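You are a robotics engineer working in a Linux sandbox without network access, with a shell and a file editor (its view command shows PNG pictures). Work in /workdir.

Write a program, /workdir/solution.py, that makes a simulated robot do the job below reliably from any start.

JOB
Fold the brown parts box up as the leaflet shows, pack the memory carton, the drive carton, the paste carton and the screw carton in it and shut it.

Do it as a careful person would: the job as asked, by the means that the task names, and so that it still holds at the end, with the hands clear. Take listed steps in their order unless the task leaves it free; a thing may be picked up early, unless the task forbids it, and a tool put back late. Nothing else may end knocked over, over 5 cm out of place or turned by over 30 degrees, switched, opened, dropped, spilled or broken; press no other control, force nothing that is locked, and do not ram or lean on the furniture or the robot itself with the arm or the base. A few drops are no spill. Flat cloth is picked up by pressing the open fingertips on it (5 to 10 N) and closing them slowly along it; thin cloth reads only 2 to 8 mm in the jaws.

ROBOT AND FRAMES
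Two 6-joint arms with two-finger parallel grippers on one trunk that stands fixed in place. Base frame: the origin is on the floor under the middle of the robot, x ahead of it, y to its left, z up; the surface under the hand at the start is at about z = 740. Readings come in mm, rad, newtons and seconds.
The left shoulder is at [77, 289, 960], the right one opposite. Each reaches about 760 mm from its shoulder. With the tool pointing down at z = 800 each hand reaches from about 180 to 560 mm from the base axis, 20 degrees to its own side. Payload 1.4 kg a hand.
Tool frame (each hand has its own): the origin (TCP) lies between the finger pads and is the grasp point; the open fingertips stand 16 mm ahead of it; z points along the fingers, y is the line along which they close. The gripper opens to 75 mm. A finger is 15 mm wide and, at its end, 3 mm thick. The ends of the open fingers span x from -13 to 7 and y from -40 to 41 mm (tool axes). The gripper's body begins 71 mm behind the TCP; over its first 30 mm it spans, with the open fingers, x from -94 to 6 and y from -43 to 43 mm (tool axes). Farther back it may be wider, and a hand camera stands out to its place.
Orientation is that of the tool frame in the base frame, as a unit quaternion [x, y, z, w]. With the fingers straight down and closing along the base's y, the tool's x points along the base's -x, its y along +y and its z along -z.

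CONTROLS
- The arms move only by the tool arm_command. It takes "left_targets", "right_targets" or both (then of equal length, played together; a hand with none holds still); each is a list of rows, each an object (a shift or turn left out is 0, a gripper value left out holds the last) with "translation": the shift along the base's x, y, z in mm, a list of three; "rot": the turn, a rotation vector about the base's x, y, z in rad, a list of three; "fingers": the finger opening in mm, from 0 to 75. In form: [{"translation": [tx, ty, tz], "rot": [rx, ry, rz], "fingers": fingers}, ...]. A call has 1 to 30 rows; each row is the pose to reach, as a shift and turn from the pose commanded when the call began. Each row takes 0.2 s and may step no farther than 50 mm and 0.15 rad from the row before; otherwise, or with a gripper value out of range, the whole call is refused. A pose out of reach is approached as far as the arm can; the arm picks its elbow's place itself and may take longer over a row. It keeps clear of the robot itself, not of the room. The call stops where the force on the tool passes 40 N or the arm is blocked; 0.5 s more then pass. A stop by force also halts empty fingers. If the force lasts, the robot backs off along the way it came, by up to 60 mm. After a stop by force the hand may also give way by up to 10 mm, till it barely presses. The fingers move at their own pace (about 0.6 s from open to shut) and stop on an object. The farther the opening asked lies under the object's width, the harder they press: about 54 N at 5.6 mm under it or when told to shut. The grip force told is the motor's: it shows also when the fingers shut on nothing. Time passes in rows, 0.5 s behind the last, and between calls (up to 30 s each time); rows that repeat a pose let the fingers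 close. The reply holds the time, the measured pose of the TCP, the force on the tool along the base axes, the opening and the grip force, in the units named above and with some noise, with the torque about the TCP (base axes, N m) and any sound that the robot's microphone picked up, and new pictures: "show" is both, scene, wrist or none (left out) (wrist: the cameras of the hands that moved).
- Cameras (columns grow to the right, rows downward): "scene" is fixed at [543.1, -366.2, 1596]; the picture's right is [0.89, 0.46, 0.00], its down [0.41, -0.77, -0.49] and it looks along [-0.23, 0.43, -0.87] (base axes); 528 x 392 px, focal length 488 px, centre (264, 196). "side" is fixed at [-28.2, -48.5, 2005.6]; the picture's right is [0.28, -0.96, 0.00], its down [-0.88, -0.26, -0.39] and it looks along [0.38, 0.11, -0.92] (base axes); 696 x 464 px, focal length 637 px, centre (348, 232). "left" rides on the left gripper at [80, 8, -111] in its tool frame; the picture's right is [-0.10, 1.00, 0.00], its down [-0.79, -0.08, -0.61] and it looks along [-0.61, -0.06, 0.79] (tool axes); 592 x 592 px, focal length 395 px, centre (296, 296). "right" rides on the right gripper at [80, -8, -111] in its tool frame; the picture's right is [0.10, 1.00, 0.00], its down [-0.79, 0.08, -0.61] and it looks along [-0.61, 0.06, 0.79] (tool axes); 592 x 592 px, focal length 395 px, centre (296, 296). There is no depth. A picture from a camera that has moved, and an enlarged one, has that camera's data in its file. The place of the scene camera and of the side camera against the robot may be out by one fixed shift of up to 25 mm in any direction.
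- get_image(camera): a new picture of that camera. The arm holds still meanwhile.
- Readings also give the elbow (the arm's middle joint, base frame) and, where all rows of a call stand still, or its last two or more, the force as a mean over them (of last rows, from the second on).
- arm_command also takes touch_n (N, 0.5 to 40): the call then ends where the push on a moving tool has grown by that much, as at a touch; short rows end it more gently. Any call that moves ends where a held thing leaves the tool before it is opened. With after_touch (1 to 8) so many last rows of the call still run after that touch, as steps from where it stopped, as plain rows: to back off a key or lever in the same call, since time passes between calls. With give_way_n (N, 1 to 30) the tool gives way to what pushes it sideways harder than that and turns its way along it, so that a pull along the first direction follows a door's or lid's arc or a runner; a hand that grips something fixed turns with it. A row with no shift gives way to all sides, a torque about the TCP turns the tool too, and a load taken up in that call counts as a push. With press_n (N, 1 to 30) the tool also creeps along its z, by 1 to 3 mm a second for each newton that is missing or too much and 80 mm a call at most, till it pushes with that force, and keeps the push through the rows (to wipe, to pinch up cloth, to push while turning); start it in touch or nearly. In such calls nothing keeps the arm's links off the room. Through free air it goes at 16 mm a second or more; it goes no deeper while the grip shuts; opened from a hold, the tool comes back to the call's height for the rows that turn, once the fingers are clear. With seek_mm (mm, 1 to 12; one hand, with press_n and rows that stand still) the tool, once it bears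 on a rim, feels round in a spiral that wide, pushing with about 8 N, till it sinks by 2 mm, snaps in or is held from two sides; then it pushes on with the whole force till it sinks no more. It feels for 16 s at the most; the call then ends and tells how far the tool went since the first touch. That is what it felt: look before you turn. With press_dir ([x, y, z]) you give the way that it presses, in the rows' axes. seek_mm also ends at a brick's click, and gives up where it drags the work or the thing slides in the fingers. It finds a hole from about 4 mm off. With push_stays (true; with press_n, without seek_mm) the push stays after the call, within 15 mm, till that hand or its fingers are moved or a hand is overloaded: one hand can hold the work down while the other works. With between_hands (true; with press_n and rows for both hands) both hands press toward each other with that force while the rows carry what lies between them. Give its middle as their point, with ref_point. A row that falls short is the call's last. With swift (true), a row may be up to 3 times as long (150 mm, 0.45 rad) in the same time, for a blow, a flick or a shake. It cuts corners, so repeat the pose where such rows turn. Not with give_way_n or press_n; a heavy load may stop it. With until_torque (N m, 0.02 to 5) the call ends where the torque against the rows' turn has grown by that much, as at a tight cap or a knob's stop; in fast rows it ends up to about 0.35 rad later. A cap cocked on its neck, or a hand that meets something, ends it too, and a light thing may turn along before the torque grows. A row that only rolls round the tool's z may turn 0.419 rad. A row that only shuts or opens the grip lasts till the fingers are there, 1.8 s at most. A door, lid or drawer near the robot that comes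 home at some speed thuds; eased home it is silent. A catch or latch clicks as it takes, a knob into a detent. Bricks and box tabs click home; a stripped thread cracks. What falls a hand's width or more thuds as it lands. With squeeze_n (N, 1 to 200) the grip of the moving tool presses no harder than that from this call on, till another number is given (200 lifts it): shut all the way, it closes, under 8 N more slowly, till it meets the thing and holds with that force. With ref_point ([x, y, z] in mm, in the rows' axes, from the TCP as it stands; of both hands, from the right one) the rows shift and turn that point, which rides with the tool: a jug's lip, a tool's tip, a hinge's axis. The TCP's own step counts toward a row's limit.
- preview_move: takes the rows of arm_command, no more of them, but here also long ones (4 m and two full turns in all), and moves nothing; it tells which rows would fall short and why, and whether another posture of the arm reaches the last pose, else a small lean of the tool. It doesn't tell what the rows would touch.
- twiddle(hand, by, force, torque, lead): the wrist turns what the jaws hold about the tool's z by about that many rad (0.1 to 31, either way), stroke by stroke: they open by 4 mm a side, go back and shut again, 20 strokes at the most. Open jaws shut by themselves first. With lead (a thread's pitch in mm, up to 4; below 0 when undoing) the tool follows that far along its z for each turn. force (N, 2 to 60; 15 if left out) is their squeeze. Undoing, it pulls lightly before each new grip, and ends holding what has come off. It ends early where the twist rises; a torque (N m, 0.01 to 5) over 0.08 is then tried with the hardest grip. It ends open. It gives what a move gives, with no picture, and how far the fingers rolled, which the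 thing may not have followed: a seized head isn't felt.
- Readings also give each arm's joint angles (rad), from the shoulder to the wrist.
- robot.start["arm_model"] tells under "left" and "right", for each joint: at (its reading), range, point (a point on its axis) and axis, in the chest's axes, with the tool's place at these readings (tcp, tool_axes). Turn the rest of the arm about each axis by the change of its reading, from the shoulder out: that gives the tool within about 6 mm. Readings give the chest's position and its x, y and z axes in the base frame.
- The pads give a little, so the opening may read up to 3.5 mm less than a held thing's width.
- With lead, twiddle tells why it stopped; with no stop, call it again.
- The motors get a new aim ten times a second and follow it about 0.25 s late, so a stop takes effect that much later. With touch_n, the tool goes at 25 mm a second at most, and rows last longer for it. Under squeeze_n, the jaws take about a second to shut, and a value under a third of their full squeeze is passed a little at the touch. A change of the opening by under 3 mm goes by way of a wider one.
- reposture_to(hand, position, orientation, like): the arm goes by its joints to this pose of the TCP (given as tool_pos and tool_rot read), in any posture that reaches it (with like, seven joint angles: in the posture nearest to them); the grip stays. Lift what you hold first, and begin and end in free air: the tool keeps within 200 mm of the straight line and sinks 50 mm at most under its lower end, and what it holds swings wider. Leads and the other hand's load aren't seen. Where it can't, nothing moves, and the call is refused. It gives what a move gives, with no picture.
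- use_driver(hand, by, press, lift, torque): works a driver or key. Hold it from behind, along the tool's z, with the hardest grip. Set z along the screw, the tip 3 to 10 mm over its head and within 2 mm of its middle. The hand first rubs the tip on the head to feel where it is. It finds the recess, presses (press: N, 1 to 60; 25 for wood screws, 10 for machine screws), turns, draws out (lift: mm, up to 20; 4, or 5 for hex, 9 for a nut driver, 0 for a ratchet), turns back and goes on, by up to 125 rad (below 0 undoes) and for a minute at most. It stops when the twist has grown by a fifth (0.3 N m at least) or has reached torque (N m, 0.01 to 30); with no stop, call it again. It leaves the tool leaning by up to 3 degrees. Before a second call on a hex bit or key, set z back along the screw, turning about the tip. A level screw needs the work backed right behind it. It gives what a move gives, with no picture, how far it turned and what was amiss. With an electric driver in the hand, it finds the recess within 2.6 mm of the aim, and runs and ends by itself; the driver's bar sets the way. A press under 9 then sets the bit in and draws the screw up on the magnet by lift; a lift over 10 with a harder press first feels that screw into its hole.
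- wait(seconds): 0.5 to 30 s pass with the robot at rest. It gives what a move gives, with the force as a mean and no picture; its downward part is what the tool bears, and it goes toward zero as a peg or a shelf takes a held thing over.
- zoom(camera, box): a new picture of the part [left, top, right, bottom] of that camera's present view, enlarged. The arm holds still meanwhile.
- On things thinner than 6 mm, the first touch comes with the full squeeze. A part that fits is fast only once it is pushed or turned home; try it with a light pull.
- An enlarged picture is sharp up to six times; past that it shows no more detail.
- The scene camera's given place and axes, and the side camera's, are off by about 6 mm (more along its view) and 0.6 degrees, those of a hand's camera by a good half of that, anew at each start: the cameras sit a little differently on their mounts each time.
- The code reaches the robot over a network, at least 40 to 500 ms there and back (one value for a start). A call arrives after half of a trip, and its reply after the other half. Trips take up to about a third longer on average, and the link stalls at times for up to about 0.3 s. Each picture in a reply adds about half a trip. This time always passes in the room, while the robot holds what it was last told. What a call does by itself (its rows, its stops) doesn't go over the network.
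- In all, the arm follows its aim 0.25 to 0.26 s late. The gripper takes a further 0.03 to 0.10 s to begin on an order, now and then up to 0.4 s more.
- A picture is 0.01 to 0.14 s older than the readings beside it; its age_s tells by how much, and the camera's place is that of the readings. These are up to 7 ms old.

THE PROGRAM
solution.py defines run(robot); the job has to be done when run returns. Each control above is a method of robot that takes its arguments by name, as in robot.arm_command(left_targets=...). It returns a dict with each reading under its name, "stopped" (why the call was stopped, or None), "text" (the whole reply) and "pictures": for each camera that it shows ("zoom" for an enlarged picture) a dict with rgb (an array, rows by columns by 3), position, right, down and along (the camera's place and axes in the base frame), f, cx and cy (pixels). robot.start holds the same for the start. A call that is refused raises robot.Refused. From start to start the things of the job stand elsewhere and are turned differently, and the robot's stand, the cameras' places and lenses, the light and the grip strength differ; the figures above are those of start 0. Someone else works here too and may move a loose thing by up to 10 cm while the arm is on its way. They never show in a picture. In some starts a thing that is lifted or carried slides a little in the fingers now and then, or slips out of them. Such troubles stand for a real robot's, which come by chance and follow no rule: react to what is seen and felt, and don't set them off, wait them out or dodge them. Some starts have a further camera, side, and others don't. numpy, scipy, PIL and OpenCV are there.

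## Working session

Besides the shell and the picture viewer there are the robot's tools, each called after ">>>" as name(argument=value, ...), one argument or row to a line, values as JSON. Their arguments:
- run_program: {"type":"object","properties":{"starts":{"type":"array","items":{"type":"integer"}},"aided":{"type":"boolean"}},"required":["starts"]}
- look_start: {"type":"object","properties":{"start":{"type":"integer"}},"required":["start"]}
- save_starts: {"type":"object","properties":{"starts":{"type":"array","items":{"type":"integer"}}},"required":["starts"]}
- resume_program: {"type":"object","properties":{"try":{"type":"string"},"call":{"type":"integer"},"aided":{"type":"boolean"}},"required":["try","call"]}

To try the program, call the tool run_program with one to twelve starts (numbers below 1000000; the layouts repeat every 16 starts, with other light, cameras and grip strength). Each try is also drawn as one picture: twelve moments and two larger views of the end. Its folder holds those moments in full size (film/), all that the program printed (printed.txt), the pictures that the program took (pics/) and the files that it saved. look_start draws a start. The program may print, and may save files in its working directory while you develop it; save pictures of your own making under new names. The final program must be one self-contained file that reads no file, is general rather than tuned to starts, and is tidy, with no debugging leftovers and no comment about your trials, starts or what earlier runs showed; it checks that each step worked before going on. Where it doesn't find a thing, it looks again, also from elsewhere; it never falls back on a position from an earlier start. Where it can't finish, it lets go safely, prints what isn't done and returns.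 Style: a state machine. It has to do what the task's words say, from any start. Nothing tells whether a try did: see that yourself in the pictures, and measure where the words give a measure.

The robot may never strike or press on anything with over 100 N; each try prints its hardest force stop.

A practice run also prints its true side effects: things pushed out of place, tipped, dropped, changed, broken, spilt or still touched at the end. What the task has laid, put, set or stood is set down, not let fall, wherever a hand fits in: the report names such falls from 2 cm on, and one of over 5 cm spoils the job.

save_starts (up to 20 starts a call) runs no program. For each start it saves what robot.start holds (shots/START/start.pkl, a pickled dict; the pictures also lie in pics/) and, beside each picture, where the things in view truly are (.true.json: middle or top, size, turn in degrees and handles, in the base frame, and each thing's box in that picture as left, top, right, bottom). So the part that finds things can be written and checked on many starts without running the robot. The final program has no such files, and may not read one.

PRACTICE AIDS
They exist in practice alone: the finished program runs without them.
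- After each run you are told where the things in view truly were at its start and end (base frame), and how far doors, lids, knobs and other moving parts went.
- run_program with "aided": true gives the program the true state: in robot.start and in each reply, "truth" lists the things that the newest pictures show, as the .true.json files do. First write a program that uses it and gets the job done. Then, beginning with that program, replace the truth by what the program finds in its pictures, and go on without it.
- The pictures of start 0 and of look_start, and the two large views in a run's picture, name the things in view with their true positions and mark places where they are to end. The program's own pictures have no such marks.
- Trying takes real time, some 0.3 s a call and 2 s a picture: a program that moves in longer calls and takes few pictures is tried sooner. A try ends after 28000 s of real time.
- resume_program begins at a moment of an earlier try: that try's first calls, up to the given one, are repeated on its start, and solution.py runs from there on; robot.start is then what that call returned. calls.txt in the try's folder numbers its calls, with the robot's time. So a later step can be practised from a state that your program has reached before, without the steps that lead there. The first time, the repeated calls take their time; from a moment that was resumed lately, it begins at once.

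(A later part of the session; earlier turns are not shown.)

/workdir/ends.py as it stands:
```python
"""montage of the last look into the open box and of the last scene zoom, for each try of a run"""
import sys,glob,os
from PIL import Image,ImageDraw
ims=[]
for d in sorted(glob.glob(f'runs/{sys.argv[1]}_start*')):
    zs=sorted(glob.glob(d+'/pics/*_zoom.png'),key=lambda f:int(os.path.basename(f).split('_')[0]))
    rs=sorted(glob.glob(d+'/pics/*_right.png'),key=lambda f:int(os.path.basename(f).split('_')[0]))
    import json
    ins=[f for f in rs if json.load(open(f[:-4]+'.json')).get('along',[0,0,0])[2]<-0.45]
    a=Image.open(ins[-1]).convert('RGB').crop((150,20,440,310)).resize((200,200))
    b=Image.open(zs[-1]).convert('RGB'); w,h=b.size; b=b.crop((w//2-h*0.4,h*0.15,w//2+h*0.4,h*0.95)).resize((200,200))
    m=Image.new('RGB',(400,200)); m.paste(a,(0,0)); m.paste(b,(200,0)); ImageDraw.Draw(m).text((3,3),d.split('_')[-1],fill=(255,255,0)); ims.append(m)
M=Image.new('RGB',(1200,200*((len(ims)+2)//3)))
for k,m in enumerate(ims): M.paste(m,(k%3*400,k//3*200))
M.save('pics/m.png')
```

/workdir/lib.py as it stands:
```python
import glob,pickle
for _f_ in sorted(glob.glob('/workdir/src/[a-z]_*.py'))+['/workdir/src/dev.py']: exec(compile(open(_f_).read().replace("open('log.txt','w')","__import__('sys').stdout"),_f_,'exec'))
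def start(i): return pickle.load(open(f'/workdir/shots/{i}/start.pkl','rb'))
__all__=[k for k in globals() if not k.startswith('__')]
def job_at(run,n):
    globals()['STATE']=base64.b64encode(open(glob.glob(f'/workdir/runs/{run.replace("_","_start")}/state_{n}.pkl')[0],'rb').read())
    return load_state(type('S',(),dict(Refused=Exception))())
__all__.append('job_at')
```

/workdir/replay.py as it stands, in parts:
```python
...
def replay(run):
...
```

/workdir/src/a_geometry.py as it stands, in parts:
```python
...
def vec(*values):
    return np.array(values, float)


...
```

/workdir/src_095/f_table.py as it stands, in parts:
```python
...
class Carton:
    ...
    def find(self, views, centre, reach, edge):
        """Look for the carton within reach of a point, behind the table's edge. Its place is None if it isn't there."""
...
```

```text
truly, parts that move: brown parts box left side turns from 90 (shut) to 0 (open) degrees: 0 at the start, 0 to 147 on the way, 89.2 at the end; brown parts box left back ear turns from 90 (shut) to 0 (open) degrees: 0 at the start, -25.7 to 157.9 on the way, 89.5 at the end; brown parts box left front ear turns from 90 (shut) to 0 (open) degrees: -0 at the start, -29.2 to 147.9 on the way, 89.6 at the end; brown parts box front wall turns from 90 (shut) to 0 (open) degrees: -0 at the start, -0.2 to 90 on the way, 89.5 at the end; brown parts box back wall turns from 90 (shut) to 0 (open) degrees: -0 at the start, -0.3 to 90.5 on the way, 87.4 at the end; brown parts box left lid wing turns from 90 (shut) to 0 (open) degrees: 0 at the start, 0 to 167.4 on the way, 98.1 at the end; brown parts box wall top turns from 90 (shut) to 0 (open) degrees: -0 at the start, -0.1 to 97.6 on the way, 79.8 at the end; brown parts box inner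 wall turns from 90 (shut) to 0 (open) degrees: -0 at the start, -0 to 110.2 on the way, 99.2 at the end
While trying to pack the paste carton: the fingers missed the paste carton
The box is folded, packed and shut.

start 215: the program ran to its end; ended at 1210 s after 613 calls; force stops 0; side effects: none; picture: runs/097_start215/film.png
truly, at the start (base frame, mm): brown parts box middle [470.0, 292.0, 741.0], turned -2.0 degrees; memory carton middle [410.0, -62.0, 749.0], turned 116.0 degrees; brown parts box inside top [470.0, 294.0, 743.0], turned -2.0 degrees; drive carton middle [405.0, 80.0, 749.0], turned 30.0 degrees; paste carton middle [587.0, 46.0, 750.0], turned 2.0 degrees; screw carton middle [567.0, -95.0, 750.0], turned 63.0 degrees; thumb screw middle [383.0, -450.0, 789.0], turned -90.0 degrees; thumb screw middle [467.0, -450.0, 789.0], turned -90.0 degrees; black fan middle [425.0, -406.0, 775.0], turned -90.0 degrees; red shroud middle [425.0, -370.0, 787.0], turned -90.0 degrees; graphics card middle [421.0, -367.0, 766.0], turned -90.0 degrees; black fan middle [425.0, -334.0, 775.0], turned -90.0 degrees; thumb screw middle [383.0, -290.0, 789.0], turned -90.0 degrees; thumb screw middle [467.0, -290.0, 789.0], turned -90.0 degrees; brown parts box left front ear middle [355.0, 199.0, 741.0], turned to -0.0 degrees (shut 90.0, open 0.0); brown parts box left side middle [359.0, 297.0, 741.0], turned to 0.0 degrees (shut 90.0, open 0.0)
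truly, at the end (base frame, mm): brown parts box middle [436.0, 54.0, 741.0], turned 0.0 degrees; memory carton middle [464.0, 79.0, 752.0], turned 1.0 degrees; brown parts box inside top [436.0, 56.0, 743.0], turned 0.0 degrees; drive carton middle [396.0, 83.0, 752.0], turned 90.0 degrees; paste carton middle [408.0, 28.0, 753.0], turned 0.0 degrees; screw carton middle [479.0, 27.0, 753.0], turned 90.0 degrees; brown parts box wall top middle [435.0, -15.0, 791.0], turned to 81.0 degrees (shut 90.0, open 0.0); brown parts box left front ear middle [378.0, -14.0, 766.0], turned to 89.6 degrees (shut 90.0, open 0.0); yellow tray middle [405.0, -180.0, 752.0], turned -90.0 degrees; thumb screw middle [383.0, -290.0, 789.0], turned -90.0 degrees; brown parts box front wall middle [435.0, -18.0, 766.0], turned to 89.5 degrees (shut 90.0, open 0.0); brown parts box inner wall middle [435.0, -11.0, 767.0], turned to 98.0 degrees (shut 90.0, open 0.0); brown parts box lid flap middle [435.0, -6.0, 769.0], turned to 86.6 degrees (shut 90.0, open 0.0); brown parts box left lid wing middle [356.0, 58.0, 771.0], turned to 96.2 degrees (shut 90.0, open 0.0); brown parts box left side middle [349.0, 54.0, 766.0], turned to 89.3 degrees (shut 90.0, open 0.0); brown parts box lid middle [436.0, 61.0, 790.0], turned to 93.2 degrees (shut 90.0, open 0.0)
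truly, parts that move: brown parts box left front ear turns from 90 (shut) to 0 (open) degrees: -0 at the start, -30.2 to 152.8 on the way, 89.6 at the end; brown parts box left side turns from 90 (shut) to 0 (open) degrees: 0 at the start, 0 to 147.3 on the way, 89.3 at the end; brown parts box wall top turns from 90 (shut) to 0 (open) degrees: -0 at the start, -0 to 98 on the way, 81 at the end; brown parts box front wall turns from 90 (shut) to 0 (open) degrees: -0 at the start, -0.3 to 90.5 on the way, 89.5 at the end; brown parts box inner wall turns from 90 (shut) to 0 (open) degrees: -0 at the start, -0 to 108.2 on the way, 98 at the end; brown parts box left back ear turns from 90 (shut) to 0 (open) degrees: 0 at the start, -27.2 to 156.8 on the way, 89.7 at the end; brown parts box back wall turns from 90 (shut) to 0 (open) degrees: -0 at the start, -0.1 to 90.5 on the way, 87.5 at the end; brown parts box left lid wing turns from 90 (shut) to 0 (open) degrees: 0 at the start, 0 to 164.4 on the way, 96.2 at the end
The box is folded, packed and shut.

start 218: the program ran to its end; ended at 1429 s after 674 calls; force stops 0; side effects: none; picture: runs/097_start218/film.png
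truly, at the start (base frame, mm): brown parts box middle [424.0, 255.0, 741.0], turned 21.0 degrees; memory carton middle [305.0, -34.0, 749.0], turned 63.0 degrees; brown parts box inside top [424.0, 257.0, 743.0], turned 21.0 degrees; drive carton middle [414.0, -43.0, 749.0], turned -150.0 degrees; paste carton middle [578.0, 6.0, 750.0], turned -7.0 degrees; screw carton middle [347.0, 51.0, 750.0], turned 163.0 degrees; brown parts box left side middle [320.0, 216.0, 741.0], turned to 0.0 degrees (shut 90.0, open 0.0); brown parts box left back ear middle [286.0, 305.0, 741.0], turned to 0.0 degrees (shut 90.0, open 0.0); brown parts box left front ear middle [355.0, 125.0, 741.0], turned to -0.0 degrees (shut 90.0, open 0.0); brown parts box back wall middle [390.0, 345.0, 741.0], turned to -0.0 degrees (shut 90.0, open 0.0); brown parts box front wall middle [459.0, 165.0, 741.0], turned to -0.0 degrees (shut 90.0, open 0.0); brown parts box left lid wing middle [262.0, 397.0, 741.0], turned to 0.0 degrees (shut 90.0, open 0.0); brown parts box wall top middle [469.0, 139.0, 741.0], turned to -0.0 degrees (shut 90.0, open 0.0); yellow tray middle [355.0, -180.0, 752.0], turned -90.0 degrees; brown parts box inner wall middle [478.0, 114.0, 741.0], turned to -0.0 degrees (shut 90.0, open 0.0); brown parts box lid middle [357.0, 430.0, 741.0], turned to -0.0 degrees (shut 90.0, open 0.0)
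truly, at the end (base frame, mm): brown parts box middle [393.0, 52.0, 741.0], turned 0.0 degrees; memory carton middle [420.0, 79.0, 752.0], turned 0.0 degrees; brown parts box inside top [393.0, 54.0, 743.0], turned 0.0 degrees; drive carton middle [353.0, 83.0, 752.0], turned -90.0 degrees; paste carton middle [365.0, 27.0, 753.0], turned 0.0 degrees; screw carton middle [435.0, 25.0, 753.0], turned -90.0 degrees; brown parts box wall top middle [393.0, -17.0, 791.0], turned to 81.0 degrees (shut 90.0, open 0.0); brown parts box left front ear middle [335.0, -16.0, 766.0], turned to 89.6 degrees (shut 90.0, open 0.0); yellow tray middle [355.0, -180.0, 752.0], turned -90.0 degrees; brown parts box front wall middle [393.0, -20.0, 766.0], turned to 89.5 degrees (shut 90.0, open 0.0); thumb screw middle [333.0, -290.0, 789.0], turned -90.0 degrees; brown parts box inner wall middle [393.0, -13.0, 767.0], turned to 98.1 degrees (shut 90.0, open 0.0); brown parts box lid flap middle [393.0, -8.0, 769.0], turned to 86.7 degrees (shut 90.0, open 0.0); thumb screw middle [417.0, -290.0, 789.0], turned -90.0 degrees; brown parts box lid middle [393.0, 59.0, 790.0], turned to 93.0 degrees (shut 90.0, open 0.0); brown parts box left back ear middle [335.0, 121.0, 766.0], turned to 89.6 degrees (shut 90.0, open 0.0)
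truly, parts that move: brown parts box left side turns from 90 (shut) to 0 (open) degrees: 0 at the start, 0 to 147.3 on the way, 89.3 at the end; brown parts box left back ear turns from 90 (shut) to 0 (open) degrees: 0 at the start, -27 to 156.5 on the way, 89.6 at the end; brown parts box left front ear turns from 90 (shut) to 0 (open) degrees: -0 at the start, -30.5 to 155.7 on the way, 89.6 at the end; brown parts box back wall turns from 90 (shut) to 0 (open) degrees: -0 at the start, -0.9 to 90.5 on the way, 87.5 at the end; brown parts box front wall turns from 90 (shut) to 0 (open) degrees: -0 at the start, -0.3 to 90.5 on the way, 89.5 at the end; brown parts box left lid wing turns from 90 (shut) to 0 (open) degrees: 0 at the start, 0 to 163.1 on the way, 95.7 at the end; brown parts box wall top turns from 90 (shut) to 0 (open) degrees: -0 at the start, -0.1 to 98.1 on the way, 81 at the end; brown parts box inner wall turns from 90 (shut) to 0 (open) degrees: -0 at the start, -0 to 99.5 on the way, 98.1 at the end
The box is folded, packed and shut.

start 220: the program ran to its end; ended at 1197 s after 588 calls; force stops 0; side effects: none; picture: runs/097_start220/film.png
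truly, at the start (base frame, mm): brown parts box middle [416.0, 199.0, 741.0], turned 6.0 degrees; memory carton middle [302.0, -5.0, 749.0], turned -87.0 degrees; brown parts box inside top [415.0, 201.0, 743.0], turned 6.0 degrees; drive carton middle [406.0, -99.0, 749.0], turned -80.0 degrees; paste carton middle [313.0, -112.0, 750.0], turned 71.0 degrees; screw carton middle [461.0, -20.0, 750.0], turned 33.0 degrees; yellow tray middle [355.0, -230.0, 752.0], turned -90.0 degrees; brown parts box inner wall middle [432.0, 48.0, 741.0], turned to -0.0 degrees (shut 90.0, open 0.0); brown parts box left front ear middle [316.0, 90.0, 741.0], turned to -0.0 degrees (shut 90.0, open 0.0); brown parts box wall top middle [429.0, 76.0, 741.0], turned to -0.0 degrees (shut 90.0, open 0.0); brown parts box left side middle [305.0, 187.0, 741.0], turned to 0.0 degrees (shut 90.0, open 0.0); brown parts box left back ear middle [295.0, 282.0, 741.0], turned to 0.0 degrees (shut 90.0, open 0.0); cracked fan middle [465.0, -235.0, 747.0], turned -82.0 degrees; brown parts box front wall middle [426.0, 103.0, 741.0], turned to -0.0 degrees (shut 90.0, open 0.0); brown parts box back wall middle [405.0, 295.0, 741.0], turned to -0.0 degrees (shut 90.0, open 0.0); thumb screw middle [333.0, -340.0, 789.0], turned -90.0 degrees
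truly, at the end (base frame, mm): brown parts box middle [396.0, 52.0, 741.0], turned 1.0 degrees; memory carton middle [419.0, 79.0, 752.0], turned -177.0 degrees; brown parts box inside top [396.0, 54.0, 743.0], turned 1.0 degrees; drive carton middle [352.0, 82.0, 752.0], turned 91.0 degrees; paste carton middle [366.0, 26.0, 753.0], turned 1.0 degrees; screw carton middle [438.0, 25.0, 753.0], turned -89.0 degrees; brown parts box wall top middle [397.0, -16.0, 791.0], turned to 81.6 degrees (shut 90.0, open 0.0); brown parts box left front ear middle [340.0, -18.0, 766.0], turned to 89.6 degrees (shut 90.0, open 0.0); brown parts box front wall middle [397.0, -20.0, 766.0], turned to 89.5 degrees (shut 90.0, open 0.0); brown parts box inner wall middle [397.0, -13.0, 767.0], turned to 97.5 degrees (shut 90.0, open 0.0); brown parts box lid flap middle [397.0, -8.0, 765.0], turned to 85.2 degrees (shut 90.0, open 0.0); yellow tray middle [355.0, -230.0, 752.0], turned -90.0 degrees; brown parts box lid middle [395.0, 59.0, 788.0], turned to 94.6 degrees (shut 90.0, open 0.0); brown parts box left side middle [309.0, 50.0, 766.0], turned to 89.6 degrees (shut 90.0, open 0.0); brown parts box left lid wing middle [316.0, 55.0, 770.0], turned to 99.0 degrees (shut 90.0, open 0.0); brown parts box left back ear middle [335.0, 119.0, 766.0], turned to 89.6 degrees (shut 90.0, open 0.0)
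truly, parts that move: brown parts box inner wall turns from 90 (shut) to 0 (open) degrees: -0 at the start, -0 to 106.8 on the way, 97.5 at the end; brown parts box left front ear turns from 90 (shut) to 0 (open) degrees: -0 at the start, -27.8 to 157 on the way, 89.6 at the end; brown parts box wall top turns from 90 (shut) to 0 (open) degrees: -0 at the start, -0.1 to 97.7 on the way, 81.6 at the end; brown parts box left side turns from 90 (shut) to 0 (open) degrees: 0 at the start, 0 to 146.1 on the way, 89.6 at the end; brown parts box left back ear turns from 90 (shut) to 0 (open) degrees: 0 at the start, -24.1 to 154.9 on the way, 89.6 at the end; brown parts box front wall turns from 90 (shut) to 0 (open) degrees: -0 at the start, -0.2 to 90.4 on the way, 89.5 at the end; brown parts box back wall turns from 90 (shut) to 0 (open) degrees: -0 at the start, -0.8 to 90.5 on the way, 87.5 at the end; brown parts box left lid wing turns from 90 (shut) to 0 (open) degrees: 0 at the start, 0 to 168.9 on the way, 99 at the end
The box is folded, packed and shut.

start 221: the program ran to its end; ended at 1151 s after 575 calls; force stops 0; side effects: none; picture: runs/097_start221/film.png
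truly, at the start (base frame, mm): brown parts box middle [370.0, 192.0, 741.0], turned 3.0 degrees; memory carton middle [314.0, -177.0, 749.0], turned 87.0 degrees; brown parts box inside top [370.0, 194.0, 743.0], turned 3.0 degrees; drive carton middle [494.0, -40.0, 749.0], turned -32.0 degrees; paste carton middle [321.0, -100.0, 750.0], turned 180.0 degrees; screw carton middle [556.0, -204.0, 750.0], turned 53.0 degrees; brown parts box left side middle [259.0, 186.0, 741.0], turned to -0.0 degrees (shut 90.0, open 0.0); brown parts box left front ear middle [265.0, 89.0, 741.0], turned to -0.0 degrees (shut 90.0, open 0.0); brown parts box front wall middle [376.0, 96.0, 741.0], turned to -0.0 degrees (shut 90.0, open 0.0); brown parts box left back ear middle [254.0, 282.0, 741.0], turned to 0.0 degrees (shut 90.0, open 0.0); brown parts box wall top middle [377.0, 68.0, 741.0], turned to -0.0 degrees (shut 90.0, open 0.0); brown parts box back wall middle [365.0, 288.0, 741.0], turned to -0.0 degrees (shut 90.0, open 0.0); brown parts box inner wall middle [379.0, 41.0, 741.0], turned to -0.0 degrees (shut 90.0, open 0.0); brown parts box right side middle [481.0, 198.0, 741.0], turned to 0.0 degrees (shut 90.0, open 0.0); yellow tray middle [355.0, -280.0, 752.0], turned -90.0 degrees; brown parts box right front ear middle [487.0, 101.0, 741.0], turned to -0.0 degrees (shut 90.0, open 0.0)
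truly, at the end (base frame, mm): brown parts box middle [395.0, 50.0, 741.0], turned 0.0 degrees; brown parts box inside top [395.0, 51.0, 743.0], turned 0.0 degrees; drive carton middle [355.0, 78.0, 752.0], turned 90.0 degrees; paste carton middle [369.0, 23.0, 753.0], turned -179.0 degrees; screw carton middle [437.0, 22.0, 753.0], turned 90.0 degrees; brown parts box wall top middle [396.0, -19.0, 791.0], turned to 80.4 degrees (shut 90.0, open 0.0); brown parts box left front ear middle [338.0, -19.0, 766.0], turned to 89.6 degrees (shut 90.0, open 0.0); brown parts box front wall middle [396.0, -22.0, 766.0], turned to 89.5 degrees (shut 90.0, open 0.0); brown parts box inner wall middle [396.0, -15.0, 767.0], turned to 98.6 degrees (shut 90.0, open 0.0); brown parts box lid flap middle [396.0, -11.0, 769.0], turned to 86.6 degrees (shut 90.0, open 0.0); brown parts box lid middle [395.0, 57.0, 790.0], turned to 93.1 degrees (shut 90.0, open 0.0); brown parts box left lid wing middle [316.0, 54.0, 771.0], turned to 98.8 degrees (shut 90.0, open 0.0); brown parts box left side middle [309.0, 49.0, 766.0], turned to 89.3 degrees (shut 90.0, open 0.0); brown parts box left back ear middle [336.0, 118.0, 766.0], turned to 89.6 degrees (shut 90.0, open 0.0); brown parts box right front ear middle [453.0, -19.0, 766.0], turned to 89.6 degrees (shut 90.0, open 0.0); yellow tray middle [355.0, -280.0, 752.0], turned -90.0 degrees
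truly, parts that move: brown parts box left side turns from 90 (shut) to 0 (open) degrees: -0 at the start, -0 to 146.9 on the way, 89.3 at the end; brown parts box left front ear turns from 90 (shut) to 0 (open) degrees: -0 at the start, -28.5 to 153.6 on the way, 89.6 at the end; brown parts box front wall turns from 90 (shut) to 0 (open) degrees: -0 at the start, -0.2 to 90.5 on the way, 89.5 at the end; brown parts box left back ear turns from 90 (shut) to 0 (open) degrees: 0 at the start, -25.4 to 156.5 on the way, 89.6 at the end; brown parts box wall top turns from 90 (shut) to 0 (open) degrees: -0 at the start, -0.1 to 98.1 on the way, 80.4 at the end; brown parts box back wall turns from 90 (shut) to 0 (open) degrees: -0 at the start, -0.9 to 90.5 on the way, 87.5 at the end; brown parts box inner wall turns from 90 (shut) to 0 (open) degrees: -0 at the start, -0 to 101.5 on the way, 98.6 at the end; brown parts box right side turns from 90 (shut) to 0 (open) degrees: 0 at the start, 0 to 146.9 on the way, 89.3 at the end
The box is folded, packed and shut.

start 222: the program ran to its end; ended at 1187 s after 586 calls; force stops 0; side effects: none; picture: runs/097_start222/film.png
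truly, at the start (base frame, mm): brown parts box middle [393.0, 107.0, 741.0], turned 16.0 degrees; memory carton middle [365.0, -139.0, 749.0], turned -69.0 degrees; brown parts box inside top [392.0, 108.0, 743.0], turned 16.0 degrees; drive carton middle [461.0, -161.0, 749.0], turned -144.0 degrees; paste carton middle [653.0, -88.0, 750.0], turned -156.0 degrees; screw carton middle [567.0, -104.0, 750.0], turned 167.0 degrees; brown parts box left side middle [286.0, 75.0, 741.0], turned to 0.0 degrees (shut 90.0, open 0.0); brown parts box left front ear middle [314.0, -18.0, 741.0], turned to -0.0 degrees (shut 90.0, open 0.0); brown parts box left back ear middle [259.0, 167.0, 741.0], turned to 0.0 degrees (shut 90.0, open 0.0); brown parts box front wall middle [420.0, 14.0, 741.0], turned to -0.0 degrees (shut 90.0, open 0.0); brown parts box back wall middle [365.0, 199.0, 741.0], turned to -0.0 degrees (shut 90.0, open 0.0); brown parts box wall top middle [428.0, -12.0, 741.0], turned to -0.0 degrees (shut 90.0, open 0.0); brown parts box inner wall middle [436.0, -39.0, 741.0], turned to -0.0 degrees (shut 90.0, open 0.0); brown parts box right side middle [499.0, 138.0, 741.0], turned to 0.0 degrees (shut 90.0, open 0.0); brown parts box left lid wing middle [242.0, 261.0, 741.0], turned to 0.0 degrees (shut 90.0, open 0.0); brown parts box lid middle [340.0, 286.0, 741.0], turned to -0.0 degrees (shut 90.0, open 0.0)
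truly, at the end (base frame, mm): brown parts box middle [397.0, 65.0, 741.0], turned -1.0 degrees; memory carton middle [428.0, 92.0, 752.0], turned 178.0 degrees; brown parts box inside top [397.0, 66.0, 743.0], turned -1.0 degrees; paste carton middle [368.0, 41.0, 753.0], turned 179.0 degrees; screw carton middle [440.0, 37.0, 753.0], turned -92.0 degrees; brown parts box wall top middle [395.0, -4.0, 791.0], turned to 80.2 degrees (shut 90.0, open 0.0); brown parts box left front ear middle [338.0, -2.0, 766.0], turned to 89.6 degrees (shut 90.0, open 0.0); brown parts box front wall middle [395.0, -7.0, 766.0], turned to 89.5 degrees (shut 90.0, open 0.0); brown parts box inner wall middle [395.0, 0.0, 768.0], turned to 98.8 degrees (shut 90.0, open 0.0); brown parts box lid flap middle [395.0, 4.0, 766.0], turned to 85.5 degrees (shut 90.0, open 0.0); brown parts box lid middle [397.0, 72.0, 788.0], turned to 94.2 degrees (shut 90.0, open 0.0); brown parts box right front ear middle [453.0, -5.0, 766.0], turned to 89.6 degrees (shut 90.0, open 0.0); brown parts box left back ear middle [340.0, 135.0, 766.0], turned to 89.6 degrees (shut 90.0, open 0.0); brown parts box left lid wing middle [317.0, 71.0, 770.0], turned to 96.9 degrees (shut 90.0, open 0.0); brown parts box left side middle [310.0, 67.0, 766.0], turned to 89.5 degrees (shut 90.0, open 0.0); brown parts box back wall middle [399.0, 137.0, 766.0], turned to 87.6 degrees (shut 90.0, open 0.0)
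truly, parts that move: brown parts box left side turns from 90 (shut) to 0 (open) degrees: 0 at the start, 0 to 147.2 on the way, 89.5 at the end; brown parts box left front ear turns from 90 (shut) to 0 (open) degrees: -0 at the start, -29.7 to 152.9 on the way, 89.6 at the end; brown parts box left back ear turns from 90 (shut) to 0 (open) degrees: 0 at the start, -26.2 to 157.1 on the way, 89.6 at the end; brown parts box front wall turns from 90 (shut) to 0 (open) degrees: -0 at the start, -0.3 to 90.5 on the way, 89.5 at the end; brown parts box back wall turns from 90 (shut) to 0 (open) degrees: -0 at the start, -0.3 to 90.5 on the way, 87.6 at the end; brown parts box wall top turns from 90 (shut) to 0 (open) degrees: -0 at the start, -0.1 to 97.9 on the way, 80.2 at the end; brown parts box inner wall turns from 90 (shut) to 0 (open) degrees: -0 at the start, -0 to 108.5 on the way, 98.8 at the end; brown parts box right side turns from 90 (shut) to 0 (open) degrees: 0 at the start, 0 to 146.8 on the way, 89.5 at the end
The box is folded, packed and shut.

start 223: the program ran to its end; ended at 1209 s after 578 calls; force stops 0; side effects: none; picture: runs/097_start223/film.png
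truly, at the start (base frame, mm): brown parts box middle [495.0, 183.0, 741.0], turned 3.0 degrees; memory carton middle [369.0, -131.0, 749.0], turned 78.0 degrees; brown parts box inside top [495.0, 185.0, 743.0], turned 3.0 degrees; drive carton middle [493.0, -156.0, 749.0], turned -139.0 degrees; paste carton middle [485.0, -64.0, 750.0], turned 121.0 degrees; screw carton middle [690.0, -90.0, 750.0], turned 40.0 degrees; brown parts box left side middle [384.0, 178.0, 741.0], turned to 0.0 degrees (shut 90.0, open 0.0); brown parts box left front ear middle [389.0, 80.0, 741.0], turned to -0.0 degrees (shut 90.0, open 0.0); brown parts box left back ear middle [379.0, 273.0, 741.0], turned to 0.0 degrees (shut 90.0, open 0.0); brown parts box front wall middle [499.0, 87.0, 741.0], turned to -0.0 degrees (shut 90.0, open 0.0); brown parts box wall top middle [501.0, 59.0, 741.0], turned to -0.0 degrees (shut 90.0, open 0.0); brown parts box back wall middle [490.0, 279.0, 741.0], turned to -0.0 degrees (shut 90.0, open 0.0); brown parts box inner wall middle [502.0, 32.0, 741.0], turned to -0.0 degrees (shut 90.0, open 0.0); brown parts box left lid wing middle [385.0, 368.0, 741.0], turned to 0.0 degrees (shut 90.0, open 0.0); yellow tray middle [405.0, -280.0, 752.0], turned -90.0 degrees; brown parts box lid middle [485.0, 370.0, 741.0], turned to -0.0 degrees (shut 90.0, open 0.0)
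truly, at the end (base frame, mm): brown parts box middle [433.0, 53.0, 741.0], turned 0.0 degrees; memory carton middle [460.0, 80.0, 752.0], turned 1.0 degrees; brown parts box inside top [433.0, 55.0, 743.0], turned 0.0 degrees; drive carton middle [393.0, 82.0, 752.0], turned -89.0 degrees; paste carton middle [408.0, 27.0, 753.0], turned -180.0 degrees; screw carton middle [477.0, 38.0, 753.0], turned 91.0 degrees; brown parts box wall top middle [433.0, -16.0, 791.0], turned to 81.9 degrees (shut 90.0, open 0.0); brown parts box left front ear middle [375.0, -16.0, 766.0], turned to 89.6 degrees (shut 90.0, open 0.0); brown parts box front wall middle [433.0, -19.0, 766.0], turned to 89.5 degrees (shut 90.0, open 0.0); brown parts box lid flap middle [433.0, -7.0, 771.0], turned to 87.4 degrees (shut 90.0, open 0.0); brown parts box inner wall middle [433.0, -12.0, 767.0], turned to 97.2 degrees (shut 90.0, open 0.0); brown parts box left lid wing middle [353.0, 57.0, 772.0], turned to 96.6 degrees (shut 90.0, open 0.0); brown parts box left side middle [346.0, 52.0, 766.0], turned to 89.2 degrees (shut 90.0, open 0.0); brown parts box lid middle [433.0, 60.0, 791.0], turned to 92.2 degrees (shut 90.0, open 0.0); brown parts box left back ear middle [373.0, 121.0, 766.0], turned to 89.6 degrees (shut 90.0, open 0.0); brown parts box right front ear middle [491.0, -15.0, 766.0], turned to 89.6 degrees (shut 90.0, open 0.0)
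truly, parts that move: brown parts box left side turns from 90 (shut) to 0 (open) degrees: 0 at the start, 0 to 147.4 on the way, 89.2 at the end; brown parts box left front ear turns from 90 (shut) to 0 (open) degrees: -0 at the start, -30.7 to 153.6 on the way, 89.6 at the end; brown parts box left back ear turns from 90 (shut) to 0 (open) degrees: 0 at the start, -27 to 157.9 on the way, 89.6 at the end; brown parts box front wall turns from 90 (shut) to 0 (open) degrees: -0 at the start, -0.2 to 90.5 on the way, 89.5 at the end; brown parts box wall top turns from 90 (shut) to 0 (open) degrees: -0 at the start, -0 to 98 on the way, 81.9 at the end; brown parts box back wall turns from 90 (shut) to 0 (open) degrees: -0 at the start, -0.8 to 90.5 on the way, 87.4 at the end; brown parts box inner wall turns from 90 (shut) to 0 (open) degrees: -0 at the start, -0 to 102.5 on the way, 97.2 at the end; brown parts box left lid wing turns from 90 (shut) to 0 (open) degrees: 0 at the start, 0 to 164.8 on the way, 96.6 at the end
While trying to pack the screw carton: the screw carton isn't where it was
The box is folded, packed and shut.
```

```bash
cd /workdir && cp cand_097.py good_097.py && rm -rf src_097 && cp -r src src_097 && python3 ends.py 097 && cp pics/m.png pics/ends097.png; for s in 213 214 217; do awk '{print $4}' runs/097_start$s/calls.txt | cut -c1 | tr -d '\n' | python3 -c "
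import sys,re
t=sys.stdin.read(); print($s,[(m.start()+3,m.group()) for m in re.finditer('zag(a{7,9})ggz(ag){5}|gag(a{7,9})ggz(ag){5}',t)])"; done
```

```text
213 [(47, 'zagaaaaaaaaggzagagagagag'), (458, 'zagaaaaaaaaaggzagagagagag')]
214 [(463, 'zagaaaaaaaaaggzagagagagag'), (560, 'zagaaaaaaaaggzagagagagag')]
217 [(473, 'zagaaaaaaaaaggzagagagagag'), (501, 'zagaaaaaaaaggzagagagagag')]
```

View /workdir/pics/ends097.png

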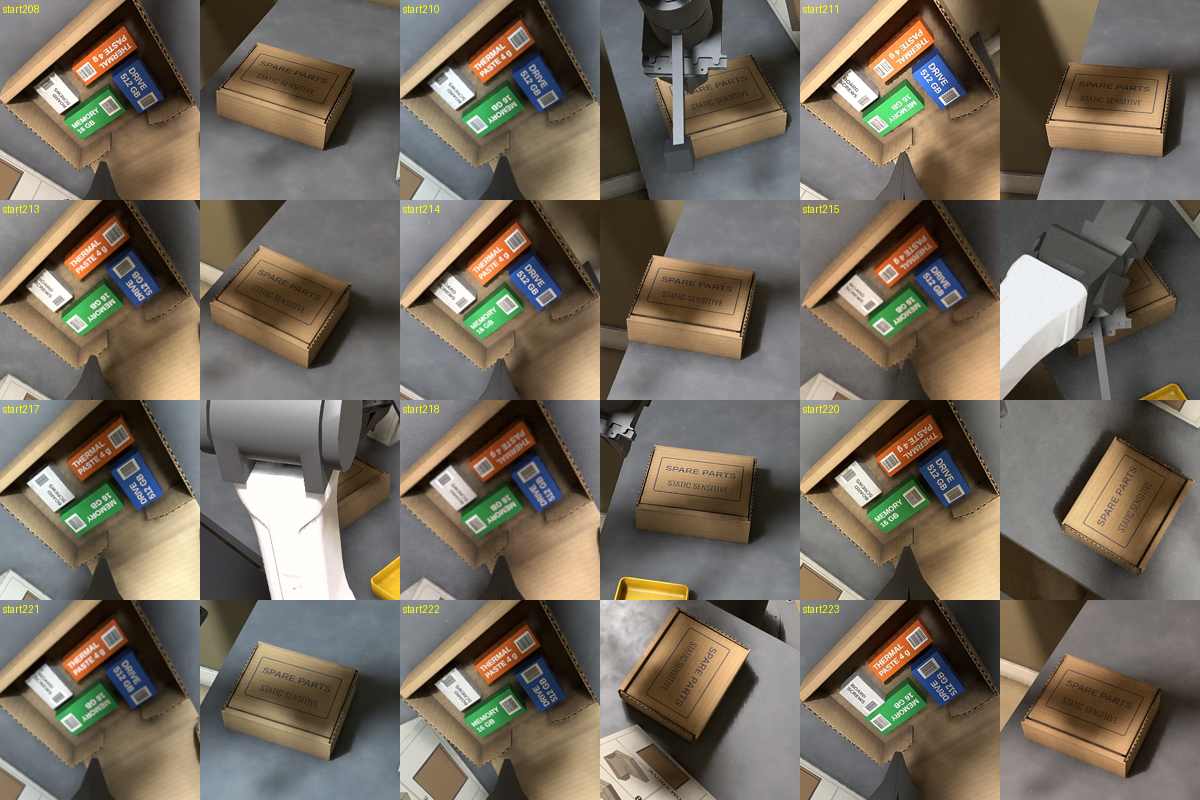

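```bash
cd /workdir && python3 - <<'P'
from replay import *
import time; time.sleep=lambda s:0
for s,n,k in ((213,47,2),(214,560,2),(217,501,0)):
    j,view=replay(f'097_start{s}'); c=j.cartons[k]
    c.find([view(n,50)],vec(510,-80,0),310,j.table.edge); a=c.place
    c.find([view(n+13+2*i) for i in range(5)],vec(510,-80,0),310,j.table.edge); print(s,c.name,a,'->',c.place, None if a is None else np.linalg.norm((a-c.place)[:2]).round())
P
```

```text
213 paste carton [388.5 -28.  145.5] -> [469.7 -53.3 144. ] 85.0
214 paste carton [ 451.5 -120.3    0. ] -> [ 543.7 -140.8    0. ] 94.0
217 memory carton [ 523.9 -271.3   90. ] -> [ 544.5 -339.1   96. ] 71.0
```

```bash
cd /workdir && cmp solution.py runs/097_start223/solution.py && echo "same as tested" && python3 -c "import ast;ast.parse(open('solution.py').read());print('parses')"; grep -nE "open\(|pickle|imwrite|imread|truth|np\.load|np\.save|TODO|debug" solution.py; echo "-- prints:"; grep -n "print(" solution.py; echo "-- trial words:"; grep -niE "\b(trial|earlier run|run [0-9]|start [0-9]|starts)\b" solution.py; echo "-- long lines:"; awk 'length>120' solution.py | wc -l
```

```text
same as tested
parses
-- prints:
2205:            print(f"While trying to {state.goal}: {mishap}")
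2224:                    print("Not done: " + ", ".join(state.goal for state in states[self.current:]))
2228:        print("The box is folded, packed and shut.")
-- trial words:
-- long lines:
0
```

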